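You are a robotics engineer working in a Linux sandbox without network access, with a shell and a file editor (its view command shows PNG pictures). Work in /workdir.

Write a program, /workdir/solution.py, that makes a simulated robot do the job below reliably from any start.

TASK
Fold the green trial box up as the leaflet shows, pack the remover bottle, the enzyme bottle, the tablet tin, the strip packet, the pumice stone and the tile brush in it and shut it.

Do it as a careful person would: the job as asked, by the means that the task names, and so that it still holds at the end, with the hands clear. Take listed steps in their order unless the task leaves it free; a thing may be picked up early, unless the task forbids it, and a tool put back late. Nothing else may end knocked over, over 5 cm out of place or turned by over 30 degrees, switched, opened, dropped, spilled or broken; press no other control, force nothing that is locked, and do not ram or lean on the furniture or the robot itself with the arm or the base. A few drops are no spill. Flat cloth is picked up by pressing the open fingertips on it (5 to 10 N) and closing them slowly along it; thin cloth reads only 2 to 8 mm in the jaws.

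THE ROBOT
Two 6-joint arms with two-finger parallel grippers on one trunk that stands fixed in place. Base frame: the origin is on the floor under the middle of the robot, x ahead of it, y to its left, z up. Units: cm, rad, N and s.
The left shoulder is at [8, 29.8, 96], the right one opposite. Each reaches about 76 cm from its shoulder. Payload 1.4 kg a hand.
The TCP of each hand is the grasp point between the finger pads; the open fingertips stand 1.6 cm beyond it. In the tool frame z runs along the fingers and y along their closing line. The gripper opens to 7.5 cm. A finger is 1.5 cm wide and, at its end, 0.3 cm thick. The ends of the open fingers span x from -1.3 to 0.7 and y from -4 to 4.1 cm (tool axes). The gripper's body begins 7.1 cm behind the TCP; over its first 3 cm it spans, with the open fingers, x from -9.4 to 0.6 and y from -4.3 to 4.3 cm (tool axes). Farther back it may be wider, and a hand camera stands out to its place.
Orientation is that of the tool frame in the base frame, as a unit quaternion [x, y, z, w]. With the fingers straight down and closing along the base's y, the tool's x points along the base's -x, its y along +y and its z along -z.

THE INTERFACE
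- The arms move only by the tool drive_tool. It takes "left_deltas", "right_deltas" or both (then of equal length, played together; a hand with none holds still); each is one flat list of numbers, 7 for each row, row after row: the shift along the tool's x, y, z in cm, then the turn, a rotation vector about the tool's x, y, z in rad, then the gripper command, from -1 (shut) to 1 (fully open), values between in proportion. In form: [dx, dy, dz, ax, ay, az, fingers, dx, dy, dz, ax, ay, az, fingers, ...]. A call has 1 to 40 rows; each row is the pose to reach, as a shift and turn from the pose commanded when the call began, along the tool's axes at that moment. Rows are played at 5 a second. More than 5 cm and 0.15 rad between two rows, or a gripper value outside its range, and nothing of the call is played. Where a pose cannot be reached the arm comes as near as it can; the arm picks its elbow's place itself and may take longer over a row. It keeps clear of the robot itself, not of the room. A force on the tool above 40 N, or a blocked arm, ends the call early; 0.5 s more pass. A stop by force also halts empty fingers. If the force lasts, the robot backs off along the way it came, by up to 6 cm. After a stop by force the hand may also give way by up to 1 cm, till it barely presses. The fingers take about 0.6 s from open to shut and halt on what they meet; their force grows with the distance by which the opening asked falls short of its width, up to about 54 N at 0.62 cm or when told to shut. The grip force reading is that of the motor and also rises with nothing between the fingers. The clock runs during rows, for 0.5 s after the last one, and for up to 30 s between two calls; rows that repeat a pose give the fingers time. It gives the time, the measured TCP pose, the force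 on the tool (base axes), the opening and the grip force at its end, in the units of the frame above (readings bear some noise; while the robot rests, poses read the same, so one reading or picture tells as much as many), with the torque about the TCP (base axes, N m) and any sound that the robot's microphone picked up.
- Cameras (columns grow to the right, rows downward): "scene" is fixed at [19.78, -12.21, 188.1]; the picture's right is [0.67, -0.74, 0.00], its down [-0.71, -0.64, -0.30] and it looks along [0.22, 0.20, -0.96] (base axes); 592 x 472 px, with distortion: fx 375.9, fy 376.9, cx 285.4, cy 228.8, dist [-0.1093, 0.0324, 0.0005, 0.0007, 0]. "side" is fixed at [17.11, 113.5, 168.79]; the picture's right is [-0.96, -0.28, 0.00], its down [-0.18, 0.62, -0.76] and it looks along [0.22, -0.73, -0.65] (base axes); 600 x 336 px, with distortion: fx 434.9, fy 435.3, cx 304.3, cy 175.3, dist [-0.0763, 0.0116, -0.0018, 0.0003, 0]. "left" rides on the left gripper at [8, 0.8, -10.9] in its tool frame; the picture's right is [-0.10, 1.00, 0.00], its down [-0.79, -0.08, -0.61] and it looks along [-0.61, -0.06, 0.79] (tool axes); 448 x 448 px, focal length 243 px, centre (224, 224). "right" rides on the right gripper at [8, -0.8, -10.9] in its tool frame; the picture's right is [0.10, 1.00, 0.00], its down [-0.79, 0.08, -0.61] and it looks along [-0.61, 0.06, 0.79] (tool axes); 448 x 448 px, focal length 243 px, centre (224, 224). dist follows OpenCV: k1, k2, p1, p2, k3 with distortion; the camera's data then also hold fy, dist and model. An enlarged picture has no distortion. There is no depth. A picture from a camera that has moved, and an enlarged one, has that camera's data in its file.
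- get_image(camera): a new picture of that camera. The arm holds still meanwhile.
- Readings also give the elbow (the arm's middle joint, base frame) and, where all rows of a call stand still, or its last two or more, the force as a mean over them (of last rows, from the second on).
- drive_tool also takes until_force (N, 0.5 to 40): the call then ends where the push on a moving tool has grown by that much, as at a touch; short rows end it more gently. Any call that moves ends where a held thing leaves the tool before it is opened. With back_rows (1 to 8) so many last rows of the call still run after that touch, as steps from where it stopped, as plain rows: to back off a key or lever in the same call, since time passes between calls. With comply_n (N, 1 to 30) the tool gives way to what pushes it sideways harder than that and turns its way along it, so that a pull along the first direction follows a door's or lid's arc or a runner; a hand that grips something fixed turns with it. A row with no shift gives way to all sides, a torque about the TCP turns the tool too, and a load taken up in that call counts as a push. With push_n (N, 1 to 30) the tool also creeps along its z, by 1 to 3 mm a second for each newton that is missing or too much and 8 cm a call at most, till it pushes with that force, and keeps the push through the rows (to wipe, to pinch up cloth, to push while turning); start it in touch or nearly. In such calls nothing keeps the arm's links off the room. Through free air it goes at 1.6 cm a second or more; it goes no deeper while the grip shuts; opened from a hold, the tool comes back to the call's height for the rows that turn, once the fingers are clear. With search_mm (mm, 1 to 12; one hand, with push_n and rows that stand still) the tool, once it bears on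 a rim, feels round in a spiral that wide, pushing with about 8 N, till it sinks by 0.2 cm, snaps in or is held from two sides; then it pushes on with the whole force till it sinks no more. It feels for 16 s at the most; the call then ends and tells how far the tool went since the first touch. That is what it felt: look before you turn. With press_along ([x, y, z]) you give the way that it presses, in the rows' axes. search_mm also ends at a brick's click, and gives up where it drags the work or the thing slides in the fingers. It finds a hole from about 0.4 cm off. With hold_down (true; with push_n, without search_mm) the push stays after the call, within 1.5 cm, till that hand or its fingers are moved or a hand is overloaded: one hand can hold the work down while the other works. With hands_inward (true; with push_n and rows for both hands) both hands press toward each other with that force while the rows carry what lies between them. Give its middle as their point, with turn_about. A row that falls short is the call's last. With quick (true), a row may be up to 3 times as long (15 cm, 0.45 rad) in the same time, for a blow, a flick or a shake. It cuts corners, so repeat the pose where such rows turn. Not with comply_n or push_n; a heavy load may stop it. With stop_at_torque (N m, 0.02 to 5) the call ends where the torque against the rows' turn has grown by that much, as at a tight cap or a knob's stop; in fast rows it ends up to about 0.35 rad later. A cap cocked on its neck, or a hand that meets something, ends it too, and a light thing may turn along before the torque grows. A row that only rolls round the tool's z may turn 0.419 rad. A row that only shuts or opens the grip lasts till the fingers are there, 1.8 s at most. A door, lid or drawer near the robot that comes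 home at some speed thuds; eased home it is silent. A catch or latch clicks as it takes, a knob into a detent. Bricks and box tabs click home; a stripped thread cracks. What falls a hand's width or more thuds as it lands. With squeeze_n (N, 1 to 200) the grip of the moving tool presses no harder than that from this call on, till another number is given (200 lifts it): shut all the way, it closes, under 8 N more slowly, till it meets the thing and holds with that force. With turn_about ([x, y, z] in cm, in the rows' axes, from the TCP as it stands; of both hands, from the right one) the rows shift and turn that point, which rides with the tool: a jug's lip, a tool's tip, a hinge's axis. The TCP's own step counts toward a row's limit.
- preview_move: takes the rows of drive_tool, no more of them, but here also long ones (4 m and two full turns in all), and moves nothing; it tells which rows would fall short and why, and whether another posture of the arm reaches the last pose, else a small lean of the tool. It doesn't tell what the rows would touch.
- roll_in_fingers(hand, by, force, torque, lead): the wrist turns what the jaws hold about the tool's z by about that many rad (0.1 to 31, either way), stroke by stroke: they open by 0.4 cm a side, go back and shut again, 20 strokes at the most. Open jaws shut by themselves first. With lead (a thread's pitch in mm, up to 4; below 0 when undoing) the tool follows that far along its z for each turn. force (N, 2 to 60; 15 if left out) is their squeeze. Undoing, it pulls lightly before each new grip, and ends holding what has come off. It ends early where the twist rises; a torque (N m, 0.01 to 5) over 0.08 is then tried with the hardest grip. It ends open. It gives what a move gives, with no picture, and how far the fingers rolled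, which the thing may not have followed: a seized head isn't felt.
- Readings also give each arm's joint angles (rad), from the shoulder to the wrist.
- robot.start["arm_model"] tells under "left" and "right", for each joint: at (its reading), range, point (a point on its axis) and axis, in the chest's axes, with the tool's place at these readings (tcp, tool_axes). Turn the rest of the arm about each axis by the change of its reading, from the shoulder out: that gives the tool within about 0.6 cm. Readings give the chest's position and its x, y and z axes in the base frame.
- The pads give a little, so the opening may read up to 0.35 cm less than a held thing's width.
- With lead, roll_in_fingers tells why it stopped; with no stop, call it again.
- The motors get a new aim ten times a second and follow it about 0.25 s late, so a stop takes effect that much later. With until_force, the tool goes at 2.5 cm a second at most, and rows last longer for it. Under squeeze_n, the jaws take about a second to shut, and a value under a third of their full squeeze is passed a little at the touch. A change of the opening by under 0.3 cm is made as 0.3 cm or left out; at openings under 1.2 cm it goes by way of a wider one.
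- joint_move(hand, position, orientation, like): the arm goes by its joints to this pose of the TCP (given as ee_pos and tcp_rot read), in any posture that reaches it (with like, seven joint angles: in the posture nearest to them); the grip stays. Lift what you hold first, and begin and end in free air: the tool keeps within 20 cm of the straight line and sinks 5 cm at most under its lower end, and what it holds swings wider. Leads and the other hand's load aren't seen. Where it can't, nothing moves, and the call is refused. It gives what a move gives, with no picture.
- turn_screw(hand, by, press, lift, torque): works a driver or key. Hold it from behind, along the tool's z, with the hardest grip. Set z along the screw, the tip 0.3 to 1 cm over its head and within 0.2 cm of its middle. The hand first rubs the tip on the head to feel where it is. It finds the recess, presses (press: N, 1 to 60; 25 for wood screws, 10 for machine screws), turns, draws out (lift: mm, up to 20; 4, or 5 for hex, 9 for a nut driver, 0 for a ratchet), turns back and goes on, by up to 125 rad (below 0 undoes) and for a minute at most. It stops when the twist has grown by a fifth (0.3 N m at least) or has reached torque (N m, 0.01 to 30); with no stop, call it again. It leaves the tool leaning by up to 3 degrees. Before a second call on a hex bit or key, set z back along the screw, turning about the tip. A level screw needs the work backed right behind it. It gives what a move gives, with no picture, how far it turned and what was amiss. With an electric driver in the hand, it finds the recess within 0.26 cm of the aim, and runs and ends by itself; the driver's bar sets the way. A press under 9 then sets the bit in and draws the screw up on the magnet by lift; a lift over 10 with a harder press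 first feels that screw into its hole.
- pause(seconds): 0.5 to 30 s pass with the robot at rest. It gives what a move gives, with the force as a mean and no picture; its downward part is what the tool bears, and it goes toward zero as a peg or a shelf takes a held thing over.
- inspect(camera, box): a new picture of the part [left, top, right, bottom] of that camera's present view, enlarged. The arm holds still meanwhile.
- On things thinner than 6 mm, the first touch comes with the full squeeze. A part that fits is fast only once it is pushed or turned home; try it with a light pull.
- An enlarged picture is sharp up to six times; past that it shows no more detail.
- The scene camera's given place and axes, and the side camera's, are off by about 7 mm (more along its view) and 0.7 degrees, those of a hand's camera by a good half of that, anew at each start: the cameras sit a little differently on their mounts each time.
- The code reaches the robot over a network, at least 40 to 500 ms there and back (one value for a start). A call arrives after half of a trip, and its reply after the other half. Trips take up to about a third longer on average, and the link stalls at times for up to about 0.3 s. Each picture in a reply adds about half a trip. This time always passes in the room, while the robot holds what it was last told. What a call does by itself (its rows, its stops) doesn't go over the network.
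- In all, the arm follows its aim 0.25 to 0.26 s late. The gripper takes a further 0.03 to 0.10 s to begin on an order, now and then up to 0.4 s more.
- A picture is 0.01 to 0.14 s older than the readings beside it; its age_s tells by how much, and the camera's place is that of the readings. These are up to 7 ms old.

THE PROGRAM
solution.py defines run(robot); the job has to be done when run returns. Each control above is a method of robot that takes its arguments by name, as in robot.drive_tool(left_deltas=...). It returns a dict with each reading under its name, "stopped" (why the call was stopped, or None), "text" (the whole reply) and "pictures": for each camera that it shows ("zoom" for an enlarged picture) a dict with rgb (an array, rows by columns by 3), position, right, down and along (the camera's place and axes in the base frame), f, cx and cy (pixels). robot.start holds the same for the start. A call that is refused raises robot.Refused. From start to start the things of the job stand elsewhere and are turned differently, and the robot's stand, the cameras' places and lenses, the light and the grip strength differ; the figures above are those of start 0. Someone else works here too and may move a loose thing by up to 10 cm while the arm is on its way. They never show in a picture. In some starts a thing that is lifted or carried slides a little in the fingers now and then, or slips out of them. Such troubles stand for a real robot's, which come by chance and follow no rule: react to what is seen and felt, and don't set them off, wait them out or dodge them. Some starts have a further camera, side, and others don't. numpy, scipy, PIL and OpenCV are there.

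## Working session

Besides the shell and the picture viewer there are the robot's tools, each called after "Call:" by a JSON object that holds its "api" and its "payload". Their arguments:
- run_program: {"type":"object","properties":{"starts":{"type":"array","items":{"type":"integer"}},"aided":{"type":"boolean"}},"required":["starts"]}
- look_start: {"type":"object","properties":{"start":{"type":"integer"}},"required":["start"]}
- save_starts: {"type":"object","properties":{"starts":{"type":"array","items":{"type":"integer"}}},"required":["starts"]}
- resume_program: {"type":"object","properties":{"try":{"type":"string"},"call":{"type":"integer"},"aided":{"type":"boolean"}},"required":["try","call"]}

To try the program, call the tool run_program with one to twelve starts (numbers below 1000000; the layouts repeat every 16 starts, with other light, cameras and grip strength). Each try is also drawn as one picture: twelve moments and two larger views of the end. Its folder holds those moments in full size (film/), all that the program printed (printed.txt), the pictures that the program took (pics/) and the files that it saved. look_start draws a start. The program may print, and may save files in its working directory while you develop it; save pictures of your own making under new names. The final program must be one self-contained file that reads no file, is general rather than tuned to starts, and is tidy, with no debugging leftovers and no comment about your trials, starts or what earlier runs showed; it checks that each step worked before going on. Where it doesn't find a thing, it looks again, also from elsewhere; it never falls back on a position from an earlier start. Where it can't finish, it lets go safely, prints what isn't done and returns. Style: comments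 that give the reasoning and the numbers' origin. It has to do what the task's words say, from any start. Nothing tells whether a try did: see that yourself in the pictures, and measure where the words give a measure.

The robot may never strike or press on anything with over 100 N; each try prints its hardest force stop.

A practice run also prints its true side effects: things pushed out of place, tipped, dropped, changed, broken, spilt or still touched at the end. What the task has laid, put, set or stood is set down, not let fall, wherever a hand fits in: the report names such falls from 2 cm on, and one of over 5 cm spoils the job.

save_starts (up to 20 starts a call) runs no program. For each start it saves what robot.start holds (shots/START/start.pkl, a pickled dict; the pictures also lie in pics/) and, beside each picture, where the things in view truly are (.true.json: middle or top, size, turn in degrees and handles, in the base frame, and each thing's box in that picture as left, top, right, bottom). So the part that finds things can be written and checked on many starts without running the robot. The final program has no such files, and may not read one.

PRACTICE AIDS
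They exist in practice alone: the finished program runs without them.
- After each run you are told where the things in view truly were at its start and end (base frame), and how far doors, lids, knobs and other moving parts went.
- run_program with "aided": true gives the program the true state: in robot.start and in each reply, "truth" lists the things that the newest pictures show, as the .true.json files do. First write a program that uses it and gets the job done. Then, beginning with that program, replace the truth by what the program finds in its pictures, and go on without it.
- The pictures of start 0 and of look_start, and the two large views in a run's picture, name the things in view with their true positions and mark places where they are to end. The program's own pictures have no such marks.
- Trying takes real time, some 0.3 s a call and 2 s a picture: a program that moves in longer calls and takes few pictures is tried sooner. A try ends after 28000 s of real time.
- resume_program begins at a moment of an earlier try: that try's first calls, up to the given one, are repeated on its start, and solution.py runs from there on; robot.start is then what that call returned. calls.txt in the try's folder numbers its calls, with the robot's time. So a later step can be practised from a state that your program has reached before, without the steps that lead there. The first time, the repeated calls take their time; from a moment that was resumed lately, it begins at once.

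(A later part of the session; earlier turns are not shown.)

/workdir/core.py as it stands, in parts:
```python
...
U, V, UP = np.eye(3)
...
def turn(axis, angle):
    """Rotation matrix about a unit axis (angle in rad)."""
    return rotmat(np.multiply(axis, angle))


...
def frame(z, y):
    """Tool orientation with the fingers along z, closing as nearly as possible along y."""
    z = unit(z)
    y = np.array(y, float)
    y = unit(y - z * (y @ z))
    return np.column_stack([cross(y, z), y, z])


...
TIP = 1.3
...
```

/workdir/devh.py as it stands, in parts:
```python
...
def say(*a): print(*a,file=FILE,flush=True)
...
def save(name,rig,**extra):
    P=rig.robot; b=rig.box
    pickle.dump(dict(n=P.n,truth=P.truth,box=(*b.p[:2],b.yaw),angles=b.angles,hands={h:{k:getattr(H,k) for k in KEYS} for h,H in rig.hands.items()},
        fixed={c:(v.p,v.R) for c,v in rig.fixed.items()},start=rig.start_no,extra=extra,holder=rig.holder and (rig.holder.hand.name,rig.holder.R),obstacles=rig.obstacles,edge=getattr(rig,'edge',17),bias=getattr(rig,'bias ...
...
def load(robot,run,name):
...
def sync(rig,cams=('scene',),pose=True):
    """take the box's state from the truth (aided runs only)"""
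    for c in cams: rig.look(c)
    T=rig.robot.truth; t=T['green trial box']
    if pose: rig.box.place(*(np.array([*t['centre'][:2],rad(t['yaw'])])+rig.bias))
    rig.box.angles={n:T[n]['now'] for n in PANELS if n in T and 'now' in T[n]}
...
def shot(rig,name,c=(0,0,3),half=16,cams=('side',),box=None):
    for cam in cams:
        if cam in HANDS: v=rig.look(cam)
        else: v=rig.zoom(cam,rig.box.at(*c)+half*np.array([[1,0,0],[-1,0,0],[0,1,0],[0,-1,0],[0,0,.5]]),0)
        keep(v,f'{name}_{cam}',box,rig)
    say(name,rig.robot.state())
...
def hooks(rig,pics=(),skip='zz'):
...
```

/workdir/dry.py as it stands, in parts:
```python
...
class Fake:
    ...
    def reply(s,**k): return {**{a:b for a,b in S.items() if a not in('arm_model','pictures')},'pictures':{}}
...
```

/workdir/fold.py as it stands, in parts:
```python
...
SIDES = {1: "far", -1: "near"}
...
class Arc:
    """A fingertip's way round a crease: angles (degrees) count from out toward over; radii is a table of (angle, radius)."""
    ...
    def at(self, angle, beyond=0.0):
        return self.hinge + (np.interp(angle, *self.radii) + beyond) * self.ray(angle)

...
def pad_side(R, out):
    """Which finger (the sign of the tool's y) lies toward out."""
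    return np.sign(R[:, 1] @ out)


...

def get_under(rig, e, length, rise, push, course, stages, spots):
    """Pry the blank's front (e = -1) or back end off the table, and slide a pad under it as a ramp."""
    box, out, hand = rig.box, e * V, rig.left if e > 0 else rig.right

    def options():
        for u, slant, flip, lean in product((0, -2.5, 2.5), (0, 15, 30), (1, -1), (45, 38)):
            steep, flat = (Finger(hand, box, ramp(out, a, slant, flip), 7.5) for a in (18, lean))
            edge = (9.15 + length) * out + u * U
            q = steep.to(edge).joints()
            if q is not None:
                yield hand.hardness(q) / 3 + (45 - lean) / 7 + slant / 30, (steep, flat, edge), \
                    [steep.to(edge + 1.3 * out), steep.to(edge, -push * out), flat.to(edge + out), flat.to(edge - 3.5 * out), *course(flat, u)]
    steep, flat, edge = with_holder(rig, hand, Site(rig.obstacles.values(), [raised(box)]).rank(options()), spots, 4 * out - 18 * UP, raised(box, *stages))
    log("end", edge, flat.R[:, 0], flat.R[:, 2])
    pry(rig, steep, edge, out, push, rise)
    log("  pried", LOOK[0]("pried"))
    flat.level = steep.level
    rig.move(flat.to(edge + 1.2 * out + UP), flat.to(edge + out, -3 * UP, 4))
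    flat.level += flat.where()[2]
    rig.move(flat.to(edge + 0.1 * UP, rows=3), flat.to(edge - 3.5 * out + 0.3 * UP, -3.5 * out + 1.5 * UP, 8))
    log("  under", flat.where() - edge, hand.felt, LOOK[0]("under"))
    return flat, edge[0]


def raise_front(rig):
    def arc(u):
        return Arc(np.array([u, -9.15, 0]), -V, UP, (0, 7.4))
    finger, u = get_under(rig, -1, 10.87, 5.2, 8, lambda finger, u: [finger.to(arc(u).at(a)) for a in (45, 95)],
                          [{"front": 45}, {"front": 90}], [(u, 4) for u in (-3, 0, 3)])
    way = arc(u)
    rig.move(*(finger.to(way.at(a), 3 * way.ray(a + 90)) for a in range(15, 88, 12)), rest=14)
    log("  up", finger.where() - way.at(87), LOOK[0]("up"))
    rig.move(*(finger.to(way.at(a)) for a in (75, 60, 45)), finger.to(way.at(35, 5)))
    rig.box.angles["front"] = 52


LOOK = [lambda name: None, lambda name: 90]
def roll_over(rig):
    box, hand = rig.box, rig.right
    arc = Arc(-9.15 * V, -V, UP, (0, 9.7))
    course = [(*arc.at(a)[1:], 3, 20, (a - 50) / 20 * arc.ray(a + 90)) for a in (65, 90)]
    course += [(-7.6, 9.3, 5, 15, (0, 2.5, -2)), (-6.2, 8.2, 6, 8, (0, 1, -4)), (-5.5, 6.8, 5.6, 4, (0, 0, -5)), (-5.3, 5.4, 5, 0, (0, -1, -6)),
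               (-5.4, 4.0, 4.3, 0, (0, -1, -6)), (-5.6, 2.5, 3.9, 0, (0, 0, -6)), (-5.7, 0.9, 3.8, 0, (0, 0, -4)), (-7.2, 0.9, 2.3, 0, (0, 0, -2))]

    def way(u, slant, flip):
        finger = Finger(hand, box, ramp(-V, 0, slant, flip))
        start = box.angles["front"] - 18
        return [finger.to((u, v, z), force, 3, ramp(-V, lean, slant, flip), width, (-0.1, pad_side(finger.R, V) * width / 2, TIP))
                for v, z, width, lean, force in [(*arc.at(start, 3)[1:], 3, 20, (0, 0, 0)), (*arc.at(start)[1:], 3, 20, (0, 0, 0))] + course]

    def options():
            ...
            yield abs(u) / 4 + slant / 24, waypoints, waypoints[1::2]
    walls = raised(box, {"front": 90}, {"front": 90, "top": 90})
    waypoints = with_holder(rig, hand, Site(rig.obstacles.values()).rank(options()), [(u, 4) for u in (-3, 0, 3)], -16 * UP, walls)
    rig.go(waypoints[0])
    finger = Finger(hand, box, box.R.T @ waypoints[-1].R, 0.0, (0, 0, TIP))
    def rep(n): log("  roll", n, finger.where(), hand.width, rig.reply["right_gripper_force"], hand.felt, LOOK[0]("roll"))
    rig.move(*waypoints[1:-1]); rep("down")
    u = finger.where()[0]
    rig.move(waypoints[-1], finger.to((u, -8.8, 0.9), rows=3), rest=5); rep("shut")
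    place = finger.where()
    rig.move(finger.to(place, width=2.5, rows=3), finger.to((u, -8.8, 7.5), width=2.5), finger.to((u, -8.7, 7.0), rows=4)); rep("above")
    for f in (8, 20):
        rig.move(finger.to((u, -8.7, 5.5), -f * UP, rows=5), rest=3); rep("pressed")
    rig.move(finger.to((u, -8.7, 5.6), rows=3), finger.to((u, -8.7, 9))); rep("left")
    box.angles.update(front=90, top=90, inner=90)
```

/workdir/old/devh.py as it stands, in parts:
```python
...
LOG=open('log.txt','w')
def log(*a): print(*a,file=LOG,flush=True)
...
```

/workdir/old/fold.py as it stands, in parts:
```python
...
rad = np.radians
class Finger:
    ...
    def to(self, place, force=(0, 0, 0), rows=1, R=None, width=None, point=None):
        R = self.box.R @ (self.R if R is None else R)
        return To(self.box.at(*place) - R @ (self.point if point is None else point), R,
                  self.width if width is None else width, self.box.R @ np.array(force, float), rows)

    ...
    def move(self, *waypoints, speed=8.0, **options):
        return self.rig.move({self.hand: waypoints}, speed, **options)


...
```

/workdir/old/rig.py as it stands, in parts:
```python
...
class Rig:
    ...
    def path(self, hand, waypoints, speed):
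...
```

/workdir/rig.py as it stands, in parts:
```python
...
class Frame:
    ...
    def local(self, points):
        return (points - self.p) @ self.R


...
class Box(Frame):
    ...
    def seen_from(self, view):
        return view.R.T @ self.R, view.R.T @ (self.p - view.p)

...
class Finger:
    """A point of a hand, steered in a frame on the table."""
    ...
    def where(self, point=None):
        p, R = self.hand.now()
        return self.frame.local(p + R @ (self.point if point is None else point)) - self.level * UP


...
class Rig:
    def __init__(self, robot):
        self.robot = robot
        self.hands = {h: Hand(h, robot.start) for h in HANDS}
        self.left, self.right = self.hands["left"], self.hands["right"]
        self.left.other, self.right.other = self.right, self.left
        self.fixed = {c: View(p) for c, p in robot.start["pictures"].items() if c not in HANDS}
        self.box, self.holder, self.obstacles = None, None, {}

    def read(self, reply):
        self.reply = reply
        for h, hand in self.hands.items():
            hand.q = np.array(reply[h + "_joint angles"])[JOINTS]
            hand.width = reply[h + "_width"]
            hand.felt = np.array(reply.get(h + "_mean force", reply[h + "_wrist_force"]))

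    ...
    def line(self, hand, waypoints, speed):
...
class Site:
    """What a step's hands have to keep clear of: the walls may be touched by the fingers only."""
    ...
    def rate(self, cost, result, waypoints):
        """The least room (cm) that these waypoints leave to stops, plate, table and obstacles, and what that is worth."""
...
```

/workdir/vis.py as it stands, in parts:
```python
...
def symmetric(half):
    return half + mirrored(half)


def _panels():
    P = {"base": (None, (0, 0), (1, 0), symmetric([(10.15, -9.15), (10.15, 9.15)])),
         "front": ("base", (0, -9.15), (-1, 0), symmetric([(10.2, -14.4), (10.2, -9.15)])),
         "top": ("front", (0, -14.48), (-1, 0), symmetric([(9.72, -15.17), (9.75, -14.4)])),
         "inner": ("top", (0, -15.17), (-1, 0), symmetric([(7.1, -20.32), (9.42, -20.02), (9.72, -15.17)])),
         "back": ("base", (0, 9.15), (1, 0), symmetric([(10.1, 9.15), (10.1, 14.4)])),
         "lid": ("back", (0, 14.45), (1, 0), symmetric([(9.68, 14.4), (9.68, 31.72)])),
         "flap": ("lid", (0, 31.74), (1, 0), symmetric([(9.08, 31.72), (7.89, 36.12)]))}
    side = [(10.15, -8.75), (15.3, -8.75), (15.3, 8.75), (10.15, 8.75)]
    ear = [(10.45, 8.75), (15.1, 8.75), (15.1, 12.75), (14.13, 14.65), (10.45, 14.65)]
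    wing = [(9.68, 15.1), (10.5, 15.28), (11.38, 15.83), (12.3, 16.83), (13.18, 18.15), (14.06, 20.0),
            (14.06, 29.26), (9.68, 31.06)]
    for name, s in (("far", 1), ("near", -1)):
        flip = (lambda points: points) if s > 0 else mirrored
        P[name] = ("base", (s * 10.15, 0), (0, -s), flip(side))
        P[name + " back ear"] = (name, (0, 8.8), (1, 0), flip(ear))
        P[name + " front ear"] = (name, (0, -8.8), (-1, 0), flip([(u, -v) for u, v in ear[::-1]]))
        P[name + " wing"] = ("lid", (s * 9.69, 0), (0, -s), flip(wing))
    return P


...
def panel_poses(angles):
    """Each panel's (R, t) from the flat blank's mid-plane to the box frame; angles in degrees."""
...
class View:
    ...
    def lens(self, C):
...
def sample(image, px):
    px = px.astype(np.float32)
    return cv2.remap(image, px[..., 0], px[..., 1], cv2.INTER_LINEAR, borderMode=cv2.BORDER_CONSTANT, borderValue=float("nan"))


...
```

View /workdir/v/a.png

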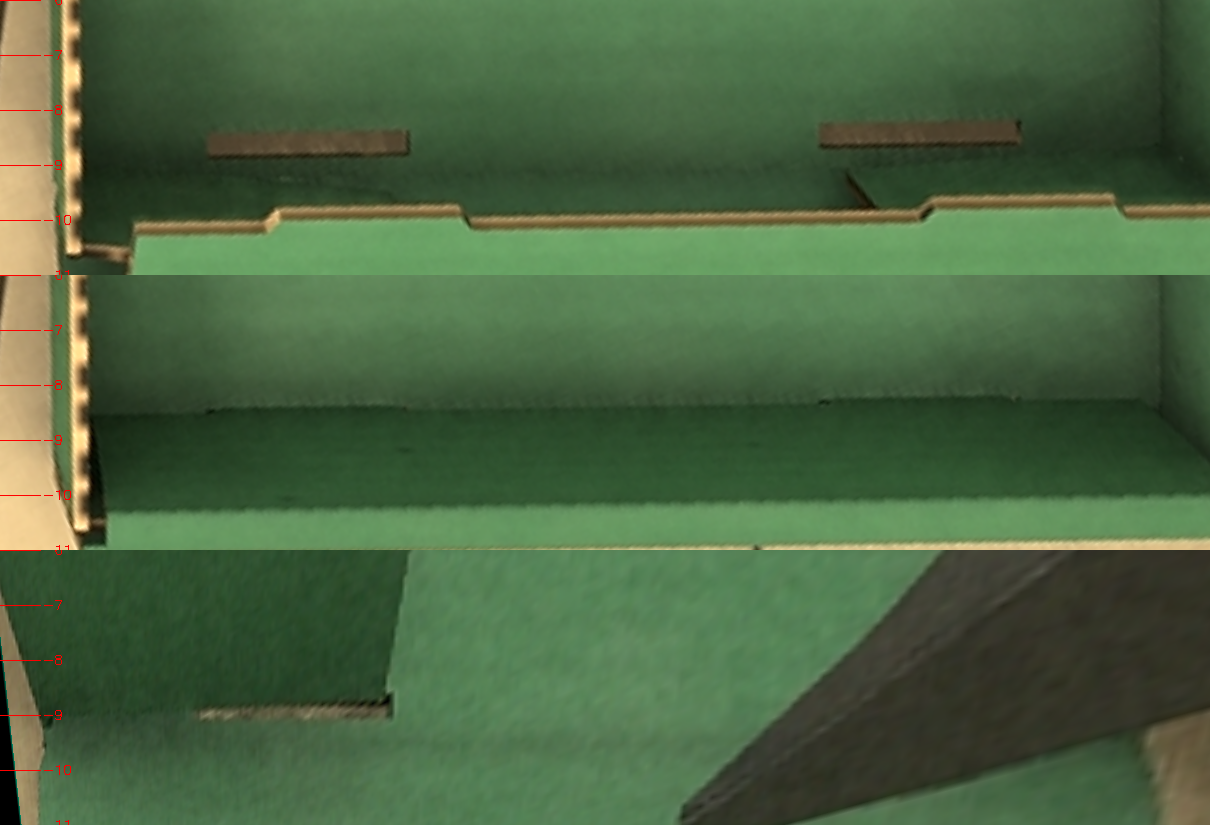

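```bash
cd /workdir && ls runs/043_start0/pics | head -8; cat > /tmp/sl.py <<'E'
import sys,os,pickle,json,glob; sys.path.insert(0,'/workdir'); os.chdir('/tmp')
from devh import *
from PIL import Image
def loadpic(f):
    d=json.load(open(f[:-4]+'.json')); d['rgb']=np.array(Image.open(f).convert('RGB')); return View(d)
def rect(v,R,t,u0,u1,v0,v1,z,s=60):
    U_,V_=np.meshgrid(np.arange(u0,u1,1/s),np.arange(v1,v0,-1/s))
    X=np.dstack([U_,V_,0*U_+z])@R.T+t
    im=np.nan_to_num(sample(v.rgb.astype(np.float32),v.lens(X)))[:,:,::-1]; im=np.clip(im*1.3,0,255).astype(np.uint8).copy()
    for y in np.arange(np.ceil(v0),v1,.5):
        for x in range(0,im.shape[1],200): cv2.line(im,(x,int((v1-y)*s)),(x+12,int((v1-y)*s)),(0,0,255),1)
        cv2.putText(im,str(y),(14,int((v1-y)*s)+4),0,.4,(0,0,255))
    return im
st=pickle.load(open('/workdir/runs/043_start0/st_cal.pkl','rb')); b=Box(*st['box'])
out=[]
for f in sorted(glob.glob('/workdir/runs/043_start0/pics/*right.png'))[1:]:
    v=loadpic(f); fit=pnp(v,*b.seen_from(v))
    if fit:
        px=v.lens(np.array([[-9,-20,0],[9,-20,0],[0,-8,0]])@fit['R'].T+fit['t'])
        if (px>0).all() and (px<448).all(): out.append((-np.linalg.norm(px[0]-px[1]),f,v,fit))
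out.sort(key=lambda o:o[0])
cv2.imwrite('/workdir/v/a.png',np.vstack([rect(o[2],o[3]['R'],o[3]['t'],-11,11,-21.5,-18.5,.25,55) for o in out[:3]])); print([(o[0],o[3]['rms']) for o in out[:3]])
E
python3 /tmp/sl.py
```

```text
000_left.json
000_left.png
000_right.json
000_right.png
000_scene.json
000_scene.png
000_side.json
000_side.png
[(np.float64(-223.30523782575264), np.float64(0.36566781802663173)), (np.float64(-200.48672787537367), np.float64(0.3737695476395704))]
```

View /workdir/v/a.png

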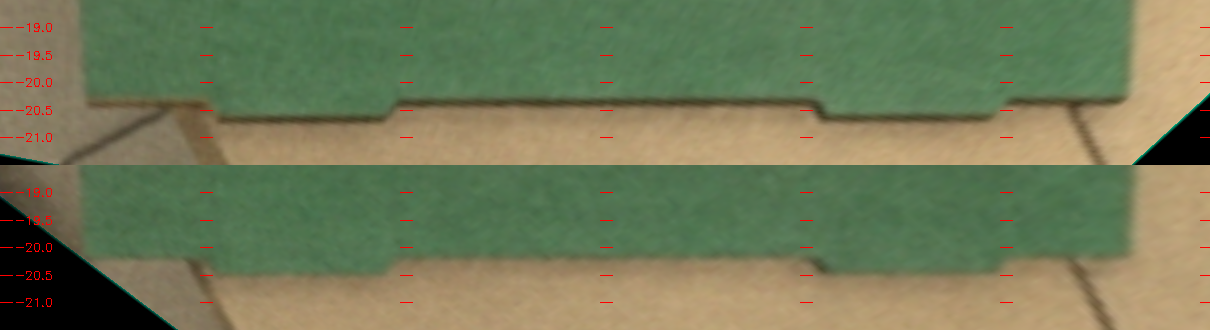

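```bash
cd /workdir
python3 - <<'E'
s=open('/workdir/vis.py').read()
s=s.replace("symmetric([(7.1, -20.32), (9.42, -20.02), (9.72, -15.17)])","symmetric([(3.7, -20.29), (3.95, -20.59), (7.1, -20.59), (7.35, -20.29), (9.42, -20.29), (9.72, -15.17)])")
open('/workdir/vis.py','w').write(s)
s=open('/workdir/fold.py').read()
s=s.replace('''    rig.move(finger.to(place, width=2.5, rows=3), finger.to((u, -8.8, 7.5)''','''    rig.move(finger.to(place), rest=5, squeeze_n=10); rep("light")
    rig.move(finger.to(place, -12 * UP, 3), rest=3); rep("drag")
    rig.move(finger.to(place, -22 * UP, 3), rest=3, squeeze_n=22); rep("drag")
    rig.move(finger.to(place, rows=3), squeeze_n=200)
    rig.move(finger.to(place, width=2.5, rows=3), finger.to((u, -8.8, 7.5)''').replace("(-7.2, 0.9, 2.3, 0, (0, 0, -2))","(-7.2, 1.2, 2.3, 0, (0, 0, -2))").replace("finger.to((u, -8.8, 0.9), rows=3)","finger.to((u, -8.8, 1.3), rows=3)").replace("(-5.7, 0.9, 3.8,","(-5.7, 1.1, 3.8,")
s=s.replace("get_under(rig, -1, 10.87,","get_under(rig, -1, 11.14,")
open('/workdir/fold.py','w').write(s)
E
python3 dry.py 10
```

```text
PLAN right 6 -5.5 0.1
 dry 1 s
```

Call:
{"api": "resume_program", "payload": {"try": "048_start10", "call": 178, "aided": true}}

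```text
start 10: the program ran to its end; ended at 537 s after 25 calls; force stops 0; side effects: trial box is still touched; picture: runs/053_start10/film.png
truly, at the start (base frame, cm): green trial box middle [35.3, -3.2, 74.1], turned -3.0 degrees; remover bottle middle [20.6, -25.1, 75.1], turned 98.0 degrees; green trial box inside top [35.3, -3.0, 74.3], turned -3.0 degrees; enzyme bottle middle [29.5, -32.4, 75.1], turned 48.0 degrees; tablet tin middle [58.4, -28.1, 75.1], turned 80.0 degrees; strip packet middle [35.9, 50.6, 75.0], turned 174.0 degrees; pumice stone middle [30.2, 43.3, 75.1], turned 57.0 degrees; tile brush middle [49.2, 33.8, 75.1], turned 117.0 degrees; green trial box front wall middle [34.6, -15.0, 74.1], turned to -0.0 degrees (shut 90.0, open 0.0); green trial box wall top middle [34.4, -18.0, 74.1], turned to -0.0 degrees (shut 90.0, open 0.0); green trial box left front ear middle [21.8, -14.1, 74.1], turned to -0.0 degrees (shut 90.0, open 0.0); green trial box inner wall middle [34.3, -20.9, 74.1], turned to -0.0 degrees (shut 90.0, open 0.0); green trial box left side middle [22.5, -2.4, 74.1], turned to 0.0 degrees (shut 90.0, open 0.0); green trial box right front ear middle [47.4, -15.6, 74.1], turned to -0.0 degrees (shut 90.0, open 0.0); green trial box right side middle [48.1, -3.9, 74.1], turned to 0.0 degrees (shut 90.0, open 0.0); green trial box back wall middle [36.0, 8.6, 74.1], turned to -0.0 degrees (shut 90.0, open 0.0)
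truly, at the end (base frame, cm): green trial box middle [39.6, -1.0, 74.1], turned 8.0 degrees; remover bottle middle [20.6, -25.1, 75.1], turned 98.0 degrees; green trial box inside top [39.5, -0.9, 74.3], turned 8.0 degrees; enzyme bottle middle [29.5, -32.4, 75.1], turned 48.0 degrees; tablet tin middle [58.4, -28.1, 75.1], turned 80.0 degrees; strip packet middle [35.9, 50.6, 75.0], turned 174.0 degrees; pumice stone middle [30.2, 43.3, 75.1], turned 57.0 degrees; tile brush middle [49.2, 33.8, 75.1], turned 117.0 degrees; green trial box wall top middle [40.8, -9.8, 79.5], turned to 81.1 degrees (shut 90.0, open 0.0); green trial box back wall middle [37.8, 10.7, 74.1], turned to 0.1 degrees (shut 90.0, open 0.0); green trial box inner wall middle [40.8, -9.4, 76.9], turned to 98.0 degrees (shut 90.0, open 0.0); green trial box left back ear middle [31.0, 7.1, 76.9], turned to 81.8 degrees (shut 90.0, open 0.0); green trial box front wall middle [40.9, -10.1, 76.8], turned to 89.5 degrees (shut 90.0, open 0.0); green trial box right back ear middle [45.4, 9.1, 76.8], turned to 83.1 degrees (shut 90.0, open 0.0); green trial box left front ear middle [33.6, -10.8, 76.9], turned to 89.6 degrees (shut 90.0, open 0.0); green trial box right front ear middle [48.0, -8.7, 76.8], turned to 89.6 degrees (shut 90.0, open 0.0)
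truly, parts that move: green trial box front wall turns from 90 (shut) to 0 (open) degrees: -0 at the start, -0 to 90 on the way, 89.5 at the end; green trial box wall top turns from 90 (shut) to 0 (open) degrees: -0 at the start, -0 to 97.2 on the way, 81.1 at the end; green trial box left front ear turns from 90 (shut) to 0 (open) degrees: -0 at the start, -0 to 89.6 on the way, 89.6 at the end; green trial box inner wall turns from 90 (shut) to 0 (open) degrees: -0 at the start, -0 to 110.5 on the way, 98 at the end; green trial box left side turns from 90 (shut) to 0 (open) degrees: 0 at the start, 0 to 90.1 on the way, 90.1 at the end; green trial box right front ear turns from 90 (shut) to 0 (open) degrees: -0 at the start, -0 to 89.6 on the way, 89.6 at the end; green trial box right side turns from 90 (shut) to 0 (open) degrees: 0 at the start, 0 to 87.6 on the way, 87.6 at the end; green trial box back wall turns from 90 (shut) to 0 (open) degrees: -0 at the start, -0 to 0.1 on the way, 0.1 at the end
```

```bash
cd /workdir && grep "roll\|#\|STOP" runs/053_start10/log.txt | cut -c1-200
```

```text
  roll down [-0.17 -7.73  1.21] 3.86 1.4 [0.   0.33 5.52] fFE=90 front=88 inner=47 nFE=90 top=97
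  roll shut [-0.3  -8.96  1.16] 0.86 33.8 [ 3.54  1.98 -0.58] fFE=90 front=90 inner=110 nFE=90 top=70
  roll light [-0.25 -9.05  1.19] 0.86 34.4 [ 3.94  1.95 -0.18] fFE=90 front=90 inner=110 nFE=90 top=70
  roll drag [-0.26 -9.01  1.01] 0.86 33.7 [3.35 1.32 9.75] fFE=90 front=90 inner=110 nFE=90 top=70
  roll drag [-0.27 -9.02  0.85] 0.86 34.3 [-3.06 -1.21 21.61] fFE=90 front=90 inner=109 nFE=90 top=71
  roll above [-0.09 -8.53  6.96] 0.0 45.9 [ 0.27 -0.25  0.52] fFE=90 front=90 inner=106 nFE=90 top=73
   # 196 ['heard:click, click', 'heard: click, click']
  roll pressed [-0.58 -8.82  5.23] 0.0 46.1 [0.25 0.   9.99] fFE=90 front=90 inner=99 nFE=90 top=81
  roll pressed [-0.53 -8.91  5.16] 0.0 46.4 [ 1.02  0.44 15.88] fFE=90 front=90 inner=98 nFE=90 top=81
  roll left [-0.23 -8.75  9.04] 0.0 46.1 [-0.11  0.22 -0.61] fFE=90 front=90 inner=98 nFE=90 top=81
rolled [203] far=88? fBE=83 fFE=90 front=90 inner=98 near=90? nBE=82 nFE=90 top=81 box [39.6, -1.0, 74.1] 8.0 t0
CHECKPOINT rolled 203
```

```bash
cd /workdir
python3 - <<'E'
s=open('/workdir/rig.py').read()
s=s.replace('''        self.reply = reply
''','''        self.reply = reply
        self.clicks += str(reply.get("heard")).count("click")
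''').replace("self.box, self.holder, self.obstacles = None, None, {}","self.box, self.holder, self.obstacles, self.clicks = None, None, {}, 0")
open('/workdir/rig.py','w').write(s)
s=open('/workdir/fold.py').read()
a=s.index("    def rep(n): log(\"  roll\"")
s=s[:a]+'''    def rep(n): log("  roll", n, finger.where(), hand.width, rig.reply["right_gripper_force"], hand.felt, LOOK[0]("roll"))
    rig.clicks, u = 0, box.local(waypoints[-1].place)[0]
    low, top = np.array([u, -8.8, 1.3]), np.array([u, -8.8, 5.6])
    rig.move(*waypoints[1:], finger.to(low, rows=3), rest=4); rep("shut")
    for squeeze in (16, 26, 12):
        rig.move(finger.to(low, width=1.7, rows=3), finger.to(low, rows=2), rest=5, squeeze_n=squeeze); rep("light")
        rig.move(finger.to(low, -22 * UP, 4), finger.to(low, -22 * UP, 2), finger.to(low, rows=3)); rep("drag")
        rig.move(finger.to(low, width=2.5, rows=2), finger.to(top + 1.5 * UP, width=2.5), finger.to(top + UP, rows=3),
                 finger.to(top, -16 * UP, 5), finger.to(top, -16 * UP, 2), finger.to(top, rows=3), finger.to(top + 1.5 * UP, width=2.5), squeeze_n=200); rep("pressed")
        if rig.clicks >= 2:
            break
        rig.move(finger.to(low, width=2.5))
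    box.angles.update(front=90, top=85, inner=95)


def on_panel(angles, name, point, R):
    """A place and a tool orientation that are given on the flat blank, once it is folded to these angles."""
    turned, shift = panel_poses(angles)[name]
    return turned @ np.array(point, float) + shift, turned @ R


def raise_back(rig):
    def carried(finger, u, back, tension=0.0, width=0.0, rows=1, draw=0.0):
        lean = np.degrees(np.arcsin(-finger.R[2, 1] * pad_side(finger.R, V)))
        angles = {"back": back, "flap": max(90 - abs(lean) - back, -4)}
        place, R = on_panel(angles, "flap", (u, 33.4 + draw, 0), turn(U, rad(abs(lean) - 90)) @ finger.R)
        return finger.to(place, tension * (np.cos(rad(back)) * V + np.sin(rad(back)) * UP), rows, R, width, (0, 0, TIP))
    finger, u = get_under(rig, 1, 26.97, 9.5, 6, 2.2, lambda finger, u: [carried(finger, u, a, 4) for a in (20, 55, 92)],
                          [{"back": 50}, {"back": 90, "lid": 12}], [(u, v) for u in (-3, 0, 3) for v in (0, -3)])
    arc = Arc(np.array([u, 9.15, 0]), V, UP, (0, 24.3))
    rig.move(*(finger.to(arc.at(a), UP - V, 2) for a in (6, 12, 18))); log("  lifted", LOOK[0]("back"))
    rig.move(carried(finger, u, 19, rows=5), rest=3); log("  pinched", finger.hand.width, LOOK[0]("back"))
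    rig.move(*(carried(finger, u, a, 4) for a in range(20, 57, 6))); log("  half", finger.hand.felt, LOOK[0]("back"))
    rig.move(*(carried(finger, u, a, 4) for a in range(62, 93, 6)), rest=15); log("  up", finger.hand.felt, LOOK[0]("back"))
    rig.move(*(carried(finger, u, a) for a in range(86, 55, -6)), carried(finger, u, 55, width=4, rows=3), carried(finger, u, 55, width=4, draw=6))
    rig.box.angles["back"] = 54
'''
s=s.replace("def get_under(rig, e, length, rise, push, course,","def get_under(rig, e, length, rise, push, depth, course,").replace("edge - 3.5 * out","edge - depth * out").replace("11.14, 5.2, 8, lambda","11.14, 5.2, 8, 3.7, lambda")
s=s.replace("-3.5 * out + 1.5 * UP, 8)","-0.45 * push * out + 0.2 * push * UP, 8)")
open('/workdir/fold.py','w').write(s)
E
cat > solution.py <<'E'
import sys; sys.path.insert(0,'/workdir')
from devh import *
from fold import *
import fold
@guard
def run(robot):
    rig=load(robot,'048_start10','front'); hooks(rig,('back',),'ear')
    core.LOG[0]=lambda *a: say(*a) if not a[0].startswith('   ') else None
    roll_over(rig); save('rolled',rig)
    raise_back(rig); sync(rig,('left','scene'))
    shot(rig,'back',(0,10,8),22,('side','scene')); save('back',rig)
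E
python3 dry.py 10
cat > /tmp/ws.py <<'E'
import sys,os; sys.path.insert(0,'/workdir'); os.chdir('/tmp')
from devh import *
from fold import *
rig=load(None,'048_start10','front'); A=rig.box.angles; A.update(front=90,top=85,inner=95)
def way(hand,box,s,back,beta,flip,psis):
    name=SIDES[s]+' wing'; z=-(V*np.cos(rad(beta))+s*U*np.sin(rad(beta))); R0=frame(z,UP)
    if (R0[0,0]*s>0)!=(flip<0): R0=frame(z,-UP)
    f=Finger(hand,box,R0,0,(0,0,TIP)); out=[]
    for psi,d in psis:
        p,R=on_panel({'back':back,name:psi},name,np.array([s*13.1,27.7,0])-d*z,R0); out.append(f.to(p,R=R))
    return out
site=Site([rig.obstacles['leaflet']])
for yaw in (-20,0,20,45,70,90):
  for x,y in ((36,0),(40,0),(40,-8),(40,8),(46,0)):
    box=Box(x,y,rad(yaw),A); row=[]
    for s in (1,-1):
        best=(-9,)
        for hand,back,beta,flip in product(rig.hands.values(),(35,54,75),(0,15,30),(1,-1)):
            m=site.rate(0,1,way(hand,box,s,54,beta,flip,[(0,5)])+way(hand,box,s,back,beta,flip,[(50,0),(100,0),(145,0)])+way(hand,box,s,54,beta,flip,[(85,5)]))
            best=max(best,(round(m.margin,1),hand.name,back,beta,flip))
        row.append(best)
    print(yaw,x,y,[tuple(map(str,b)) for b in row])
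E
python3 /tmp/ws.py | tr -d "'"
```

```text
PLAN right 6 -5.5 0.1
PLAN left 14 -5.0 1.2
 dry 2 s
-20 36 0 [(-9,), (2.8, left, 35, 0, -1)]
-20 40 0 [(-9,), (1.6, left, 35, 0, -1)]
-20 40 -8 [(-9,), (3.6, left, 35, 0, -1)]
-20 40 8 [(-9,), (0.4, left, 54, 15, -1)]
-20 46 0 [(-9,), (-0.8, left, 54, 0, -1)]
0 36 0 [(-1.0, left, 75, 0, 1), (2.2, left, 35, 15, -1)]
0 40 0 [(-9,), (3.0, left, 35, 0, -1)]
0 40 -8 [(-9,), (1.2, left, 54, 30, 1)]
0 40 8 [(-9,), (4.0, left, 35, 15, -1)]
0 46 0 [(-9,), (1.3, left, 35, 15, -1)]
20 36 0 [(7.4, left, 75, 0, 1), (6.5, left, 75, 15, 1)]
20 40 0 [(6.2, left, 75, 0, 1), (6.6, left, 54, 15, 1)]
20 40 -8 [(7.0, left, 54, 0, 1), (8.4, left, 75, 0, 1)]
20 40 8 [(1.7, left, 75, 0, 1), (-0.4, left, 75, 30, 1)]
20 46 0 [(0.5, left, 54, 0, 1), (4.6, left, 54, 15, 1)]
45 36 0 [(9.0, left, 75, 0, 1), (7.8, left, 75, 0, 1)]
45 40 0 [(9.0, left, 75, 0, 1), (7.9, left, 75, 0, 1)]
45 40 -8 [(9.0, left, 75, 0, 1), (8.1, left, 75, 0, 1)]
45 40 8 [(9.0, left, 75, 0, 1), (7.7, left, 75, 0, 1)]
45 46 0 [(9.0, left, 75, 0, 1), (8.4, left, 75, 0, 1)]
70 36 0 [(6.5, left, 75, 15, 1), (7.0, left, 75, 0, 1)]
70 40 0 [(7.3, left, 54, 15, 1), (7.5, left, 75, 0, 1)]
70 40 -8 [(6.4, left, 54, 15, 1), (3.1, left, 54, 0, 1)]
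70 40 8 [(8.4, left, 75, 0, 1), (7.7, left, 75, 0, 1)]
70 46 0 [(9.0, left, 54, 15, 1), (7.5, left, 54, 0, 1)]
90 36 0 [(0.2, left, 35, 30, -1), (0.7, right, 35, 30, -1)]
90 40 0 [(-0.9, left, 35, 30, -1), (-0.4, right, 54, 30, 1)]
90 40 -8 [(3.5, right, 75, 0, 1), (1.0, right, 54, 30, 1)]
90 40 8 [(-0.0, left, 75, 30, 1), (3.3, left, 75, 0, 1)]
90 46 0 [(3.4, left, 54, 30, 1), (3.3, right, 54, 30, 1)]
```

```bash
cd /workdir && ls && wc -l *.py && cat solution.py
```

```text
__pycache__
an.py
body.py
cal.py
cal2.py
cal3.py
calib.py
core.py
dev.py
devh.py
dry.py
fold.py
fr.py
geo.py
kin.py
mont.py
ol.py
old
pics
rect.py
rig.py
runs
shots
show.sh
solution.py
st.py
start0
top.py
tr.py
v
vis.py
   34 an.py
   37 body.py
   22 cal.py
   39 cal2.py
   36 cal3.py
  159 calib.py
  126 core.py
  103 dev.py
  118 devh.py
   21 dry.py
  357 fold.py
   11 fr.py
   15 geo.py
   43 kin.py
   13 mont.py
   20 ol.py
   14 rect.py
  418 rig.py
   11 solution.py
   10 st.py
   17 top.py
   19 tr.py
  176 vis.py
 1819 total
import sys; sys.path.insert(0,'/workdir')
from devh import *
from fold import *
import fold
@guard
def run(robot):
    rig=load(robot,'048_start10','front'); hooks(rig,('back',),'ear')
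    core.LOG[0]=lambda *a: say(*a) if not a[0].startswith('   ') else None
    roll_over(rig); save('rolled',rig)
    raise_back(rig); sync(rig,('left','scene'))
    shot(rig,'back',(0,10,8),22,('side','scene')); save('back',rig)
```

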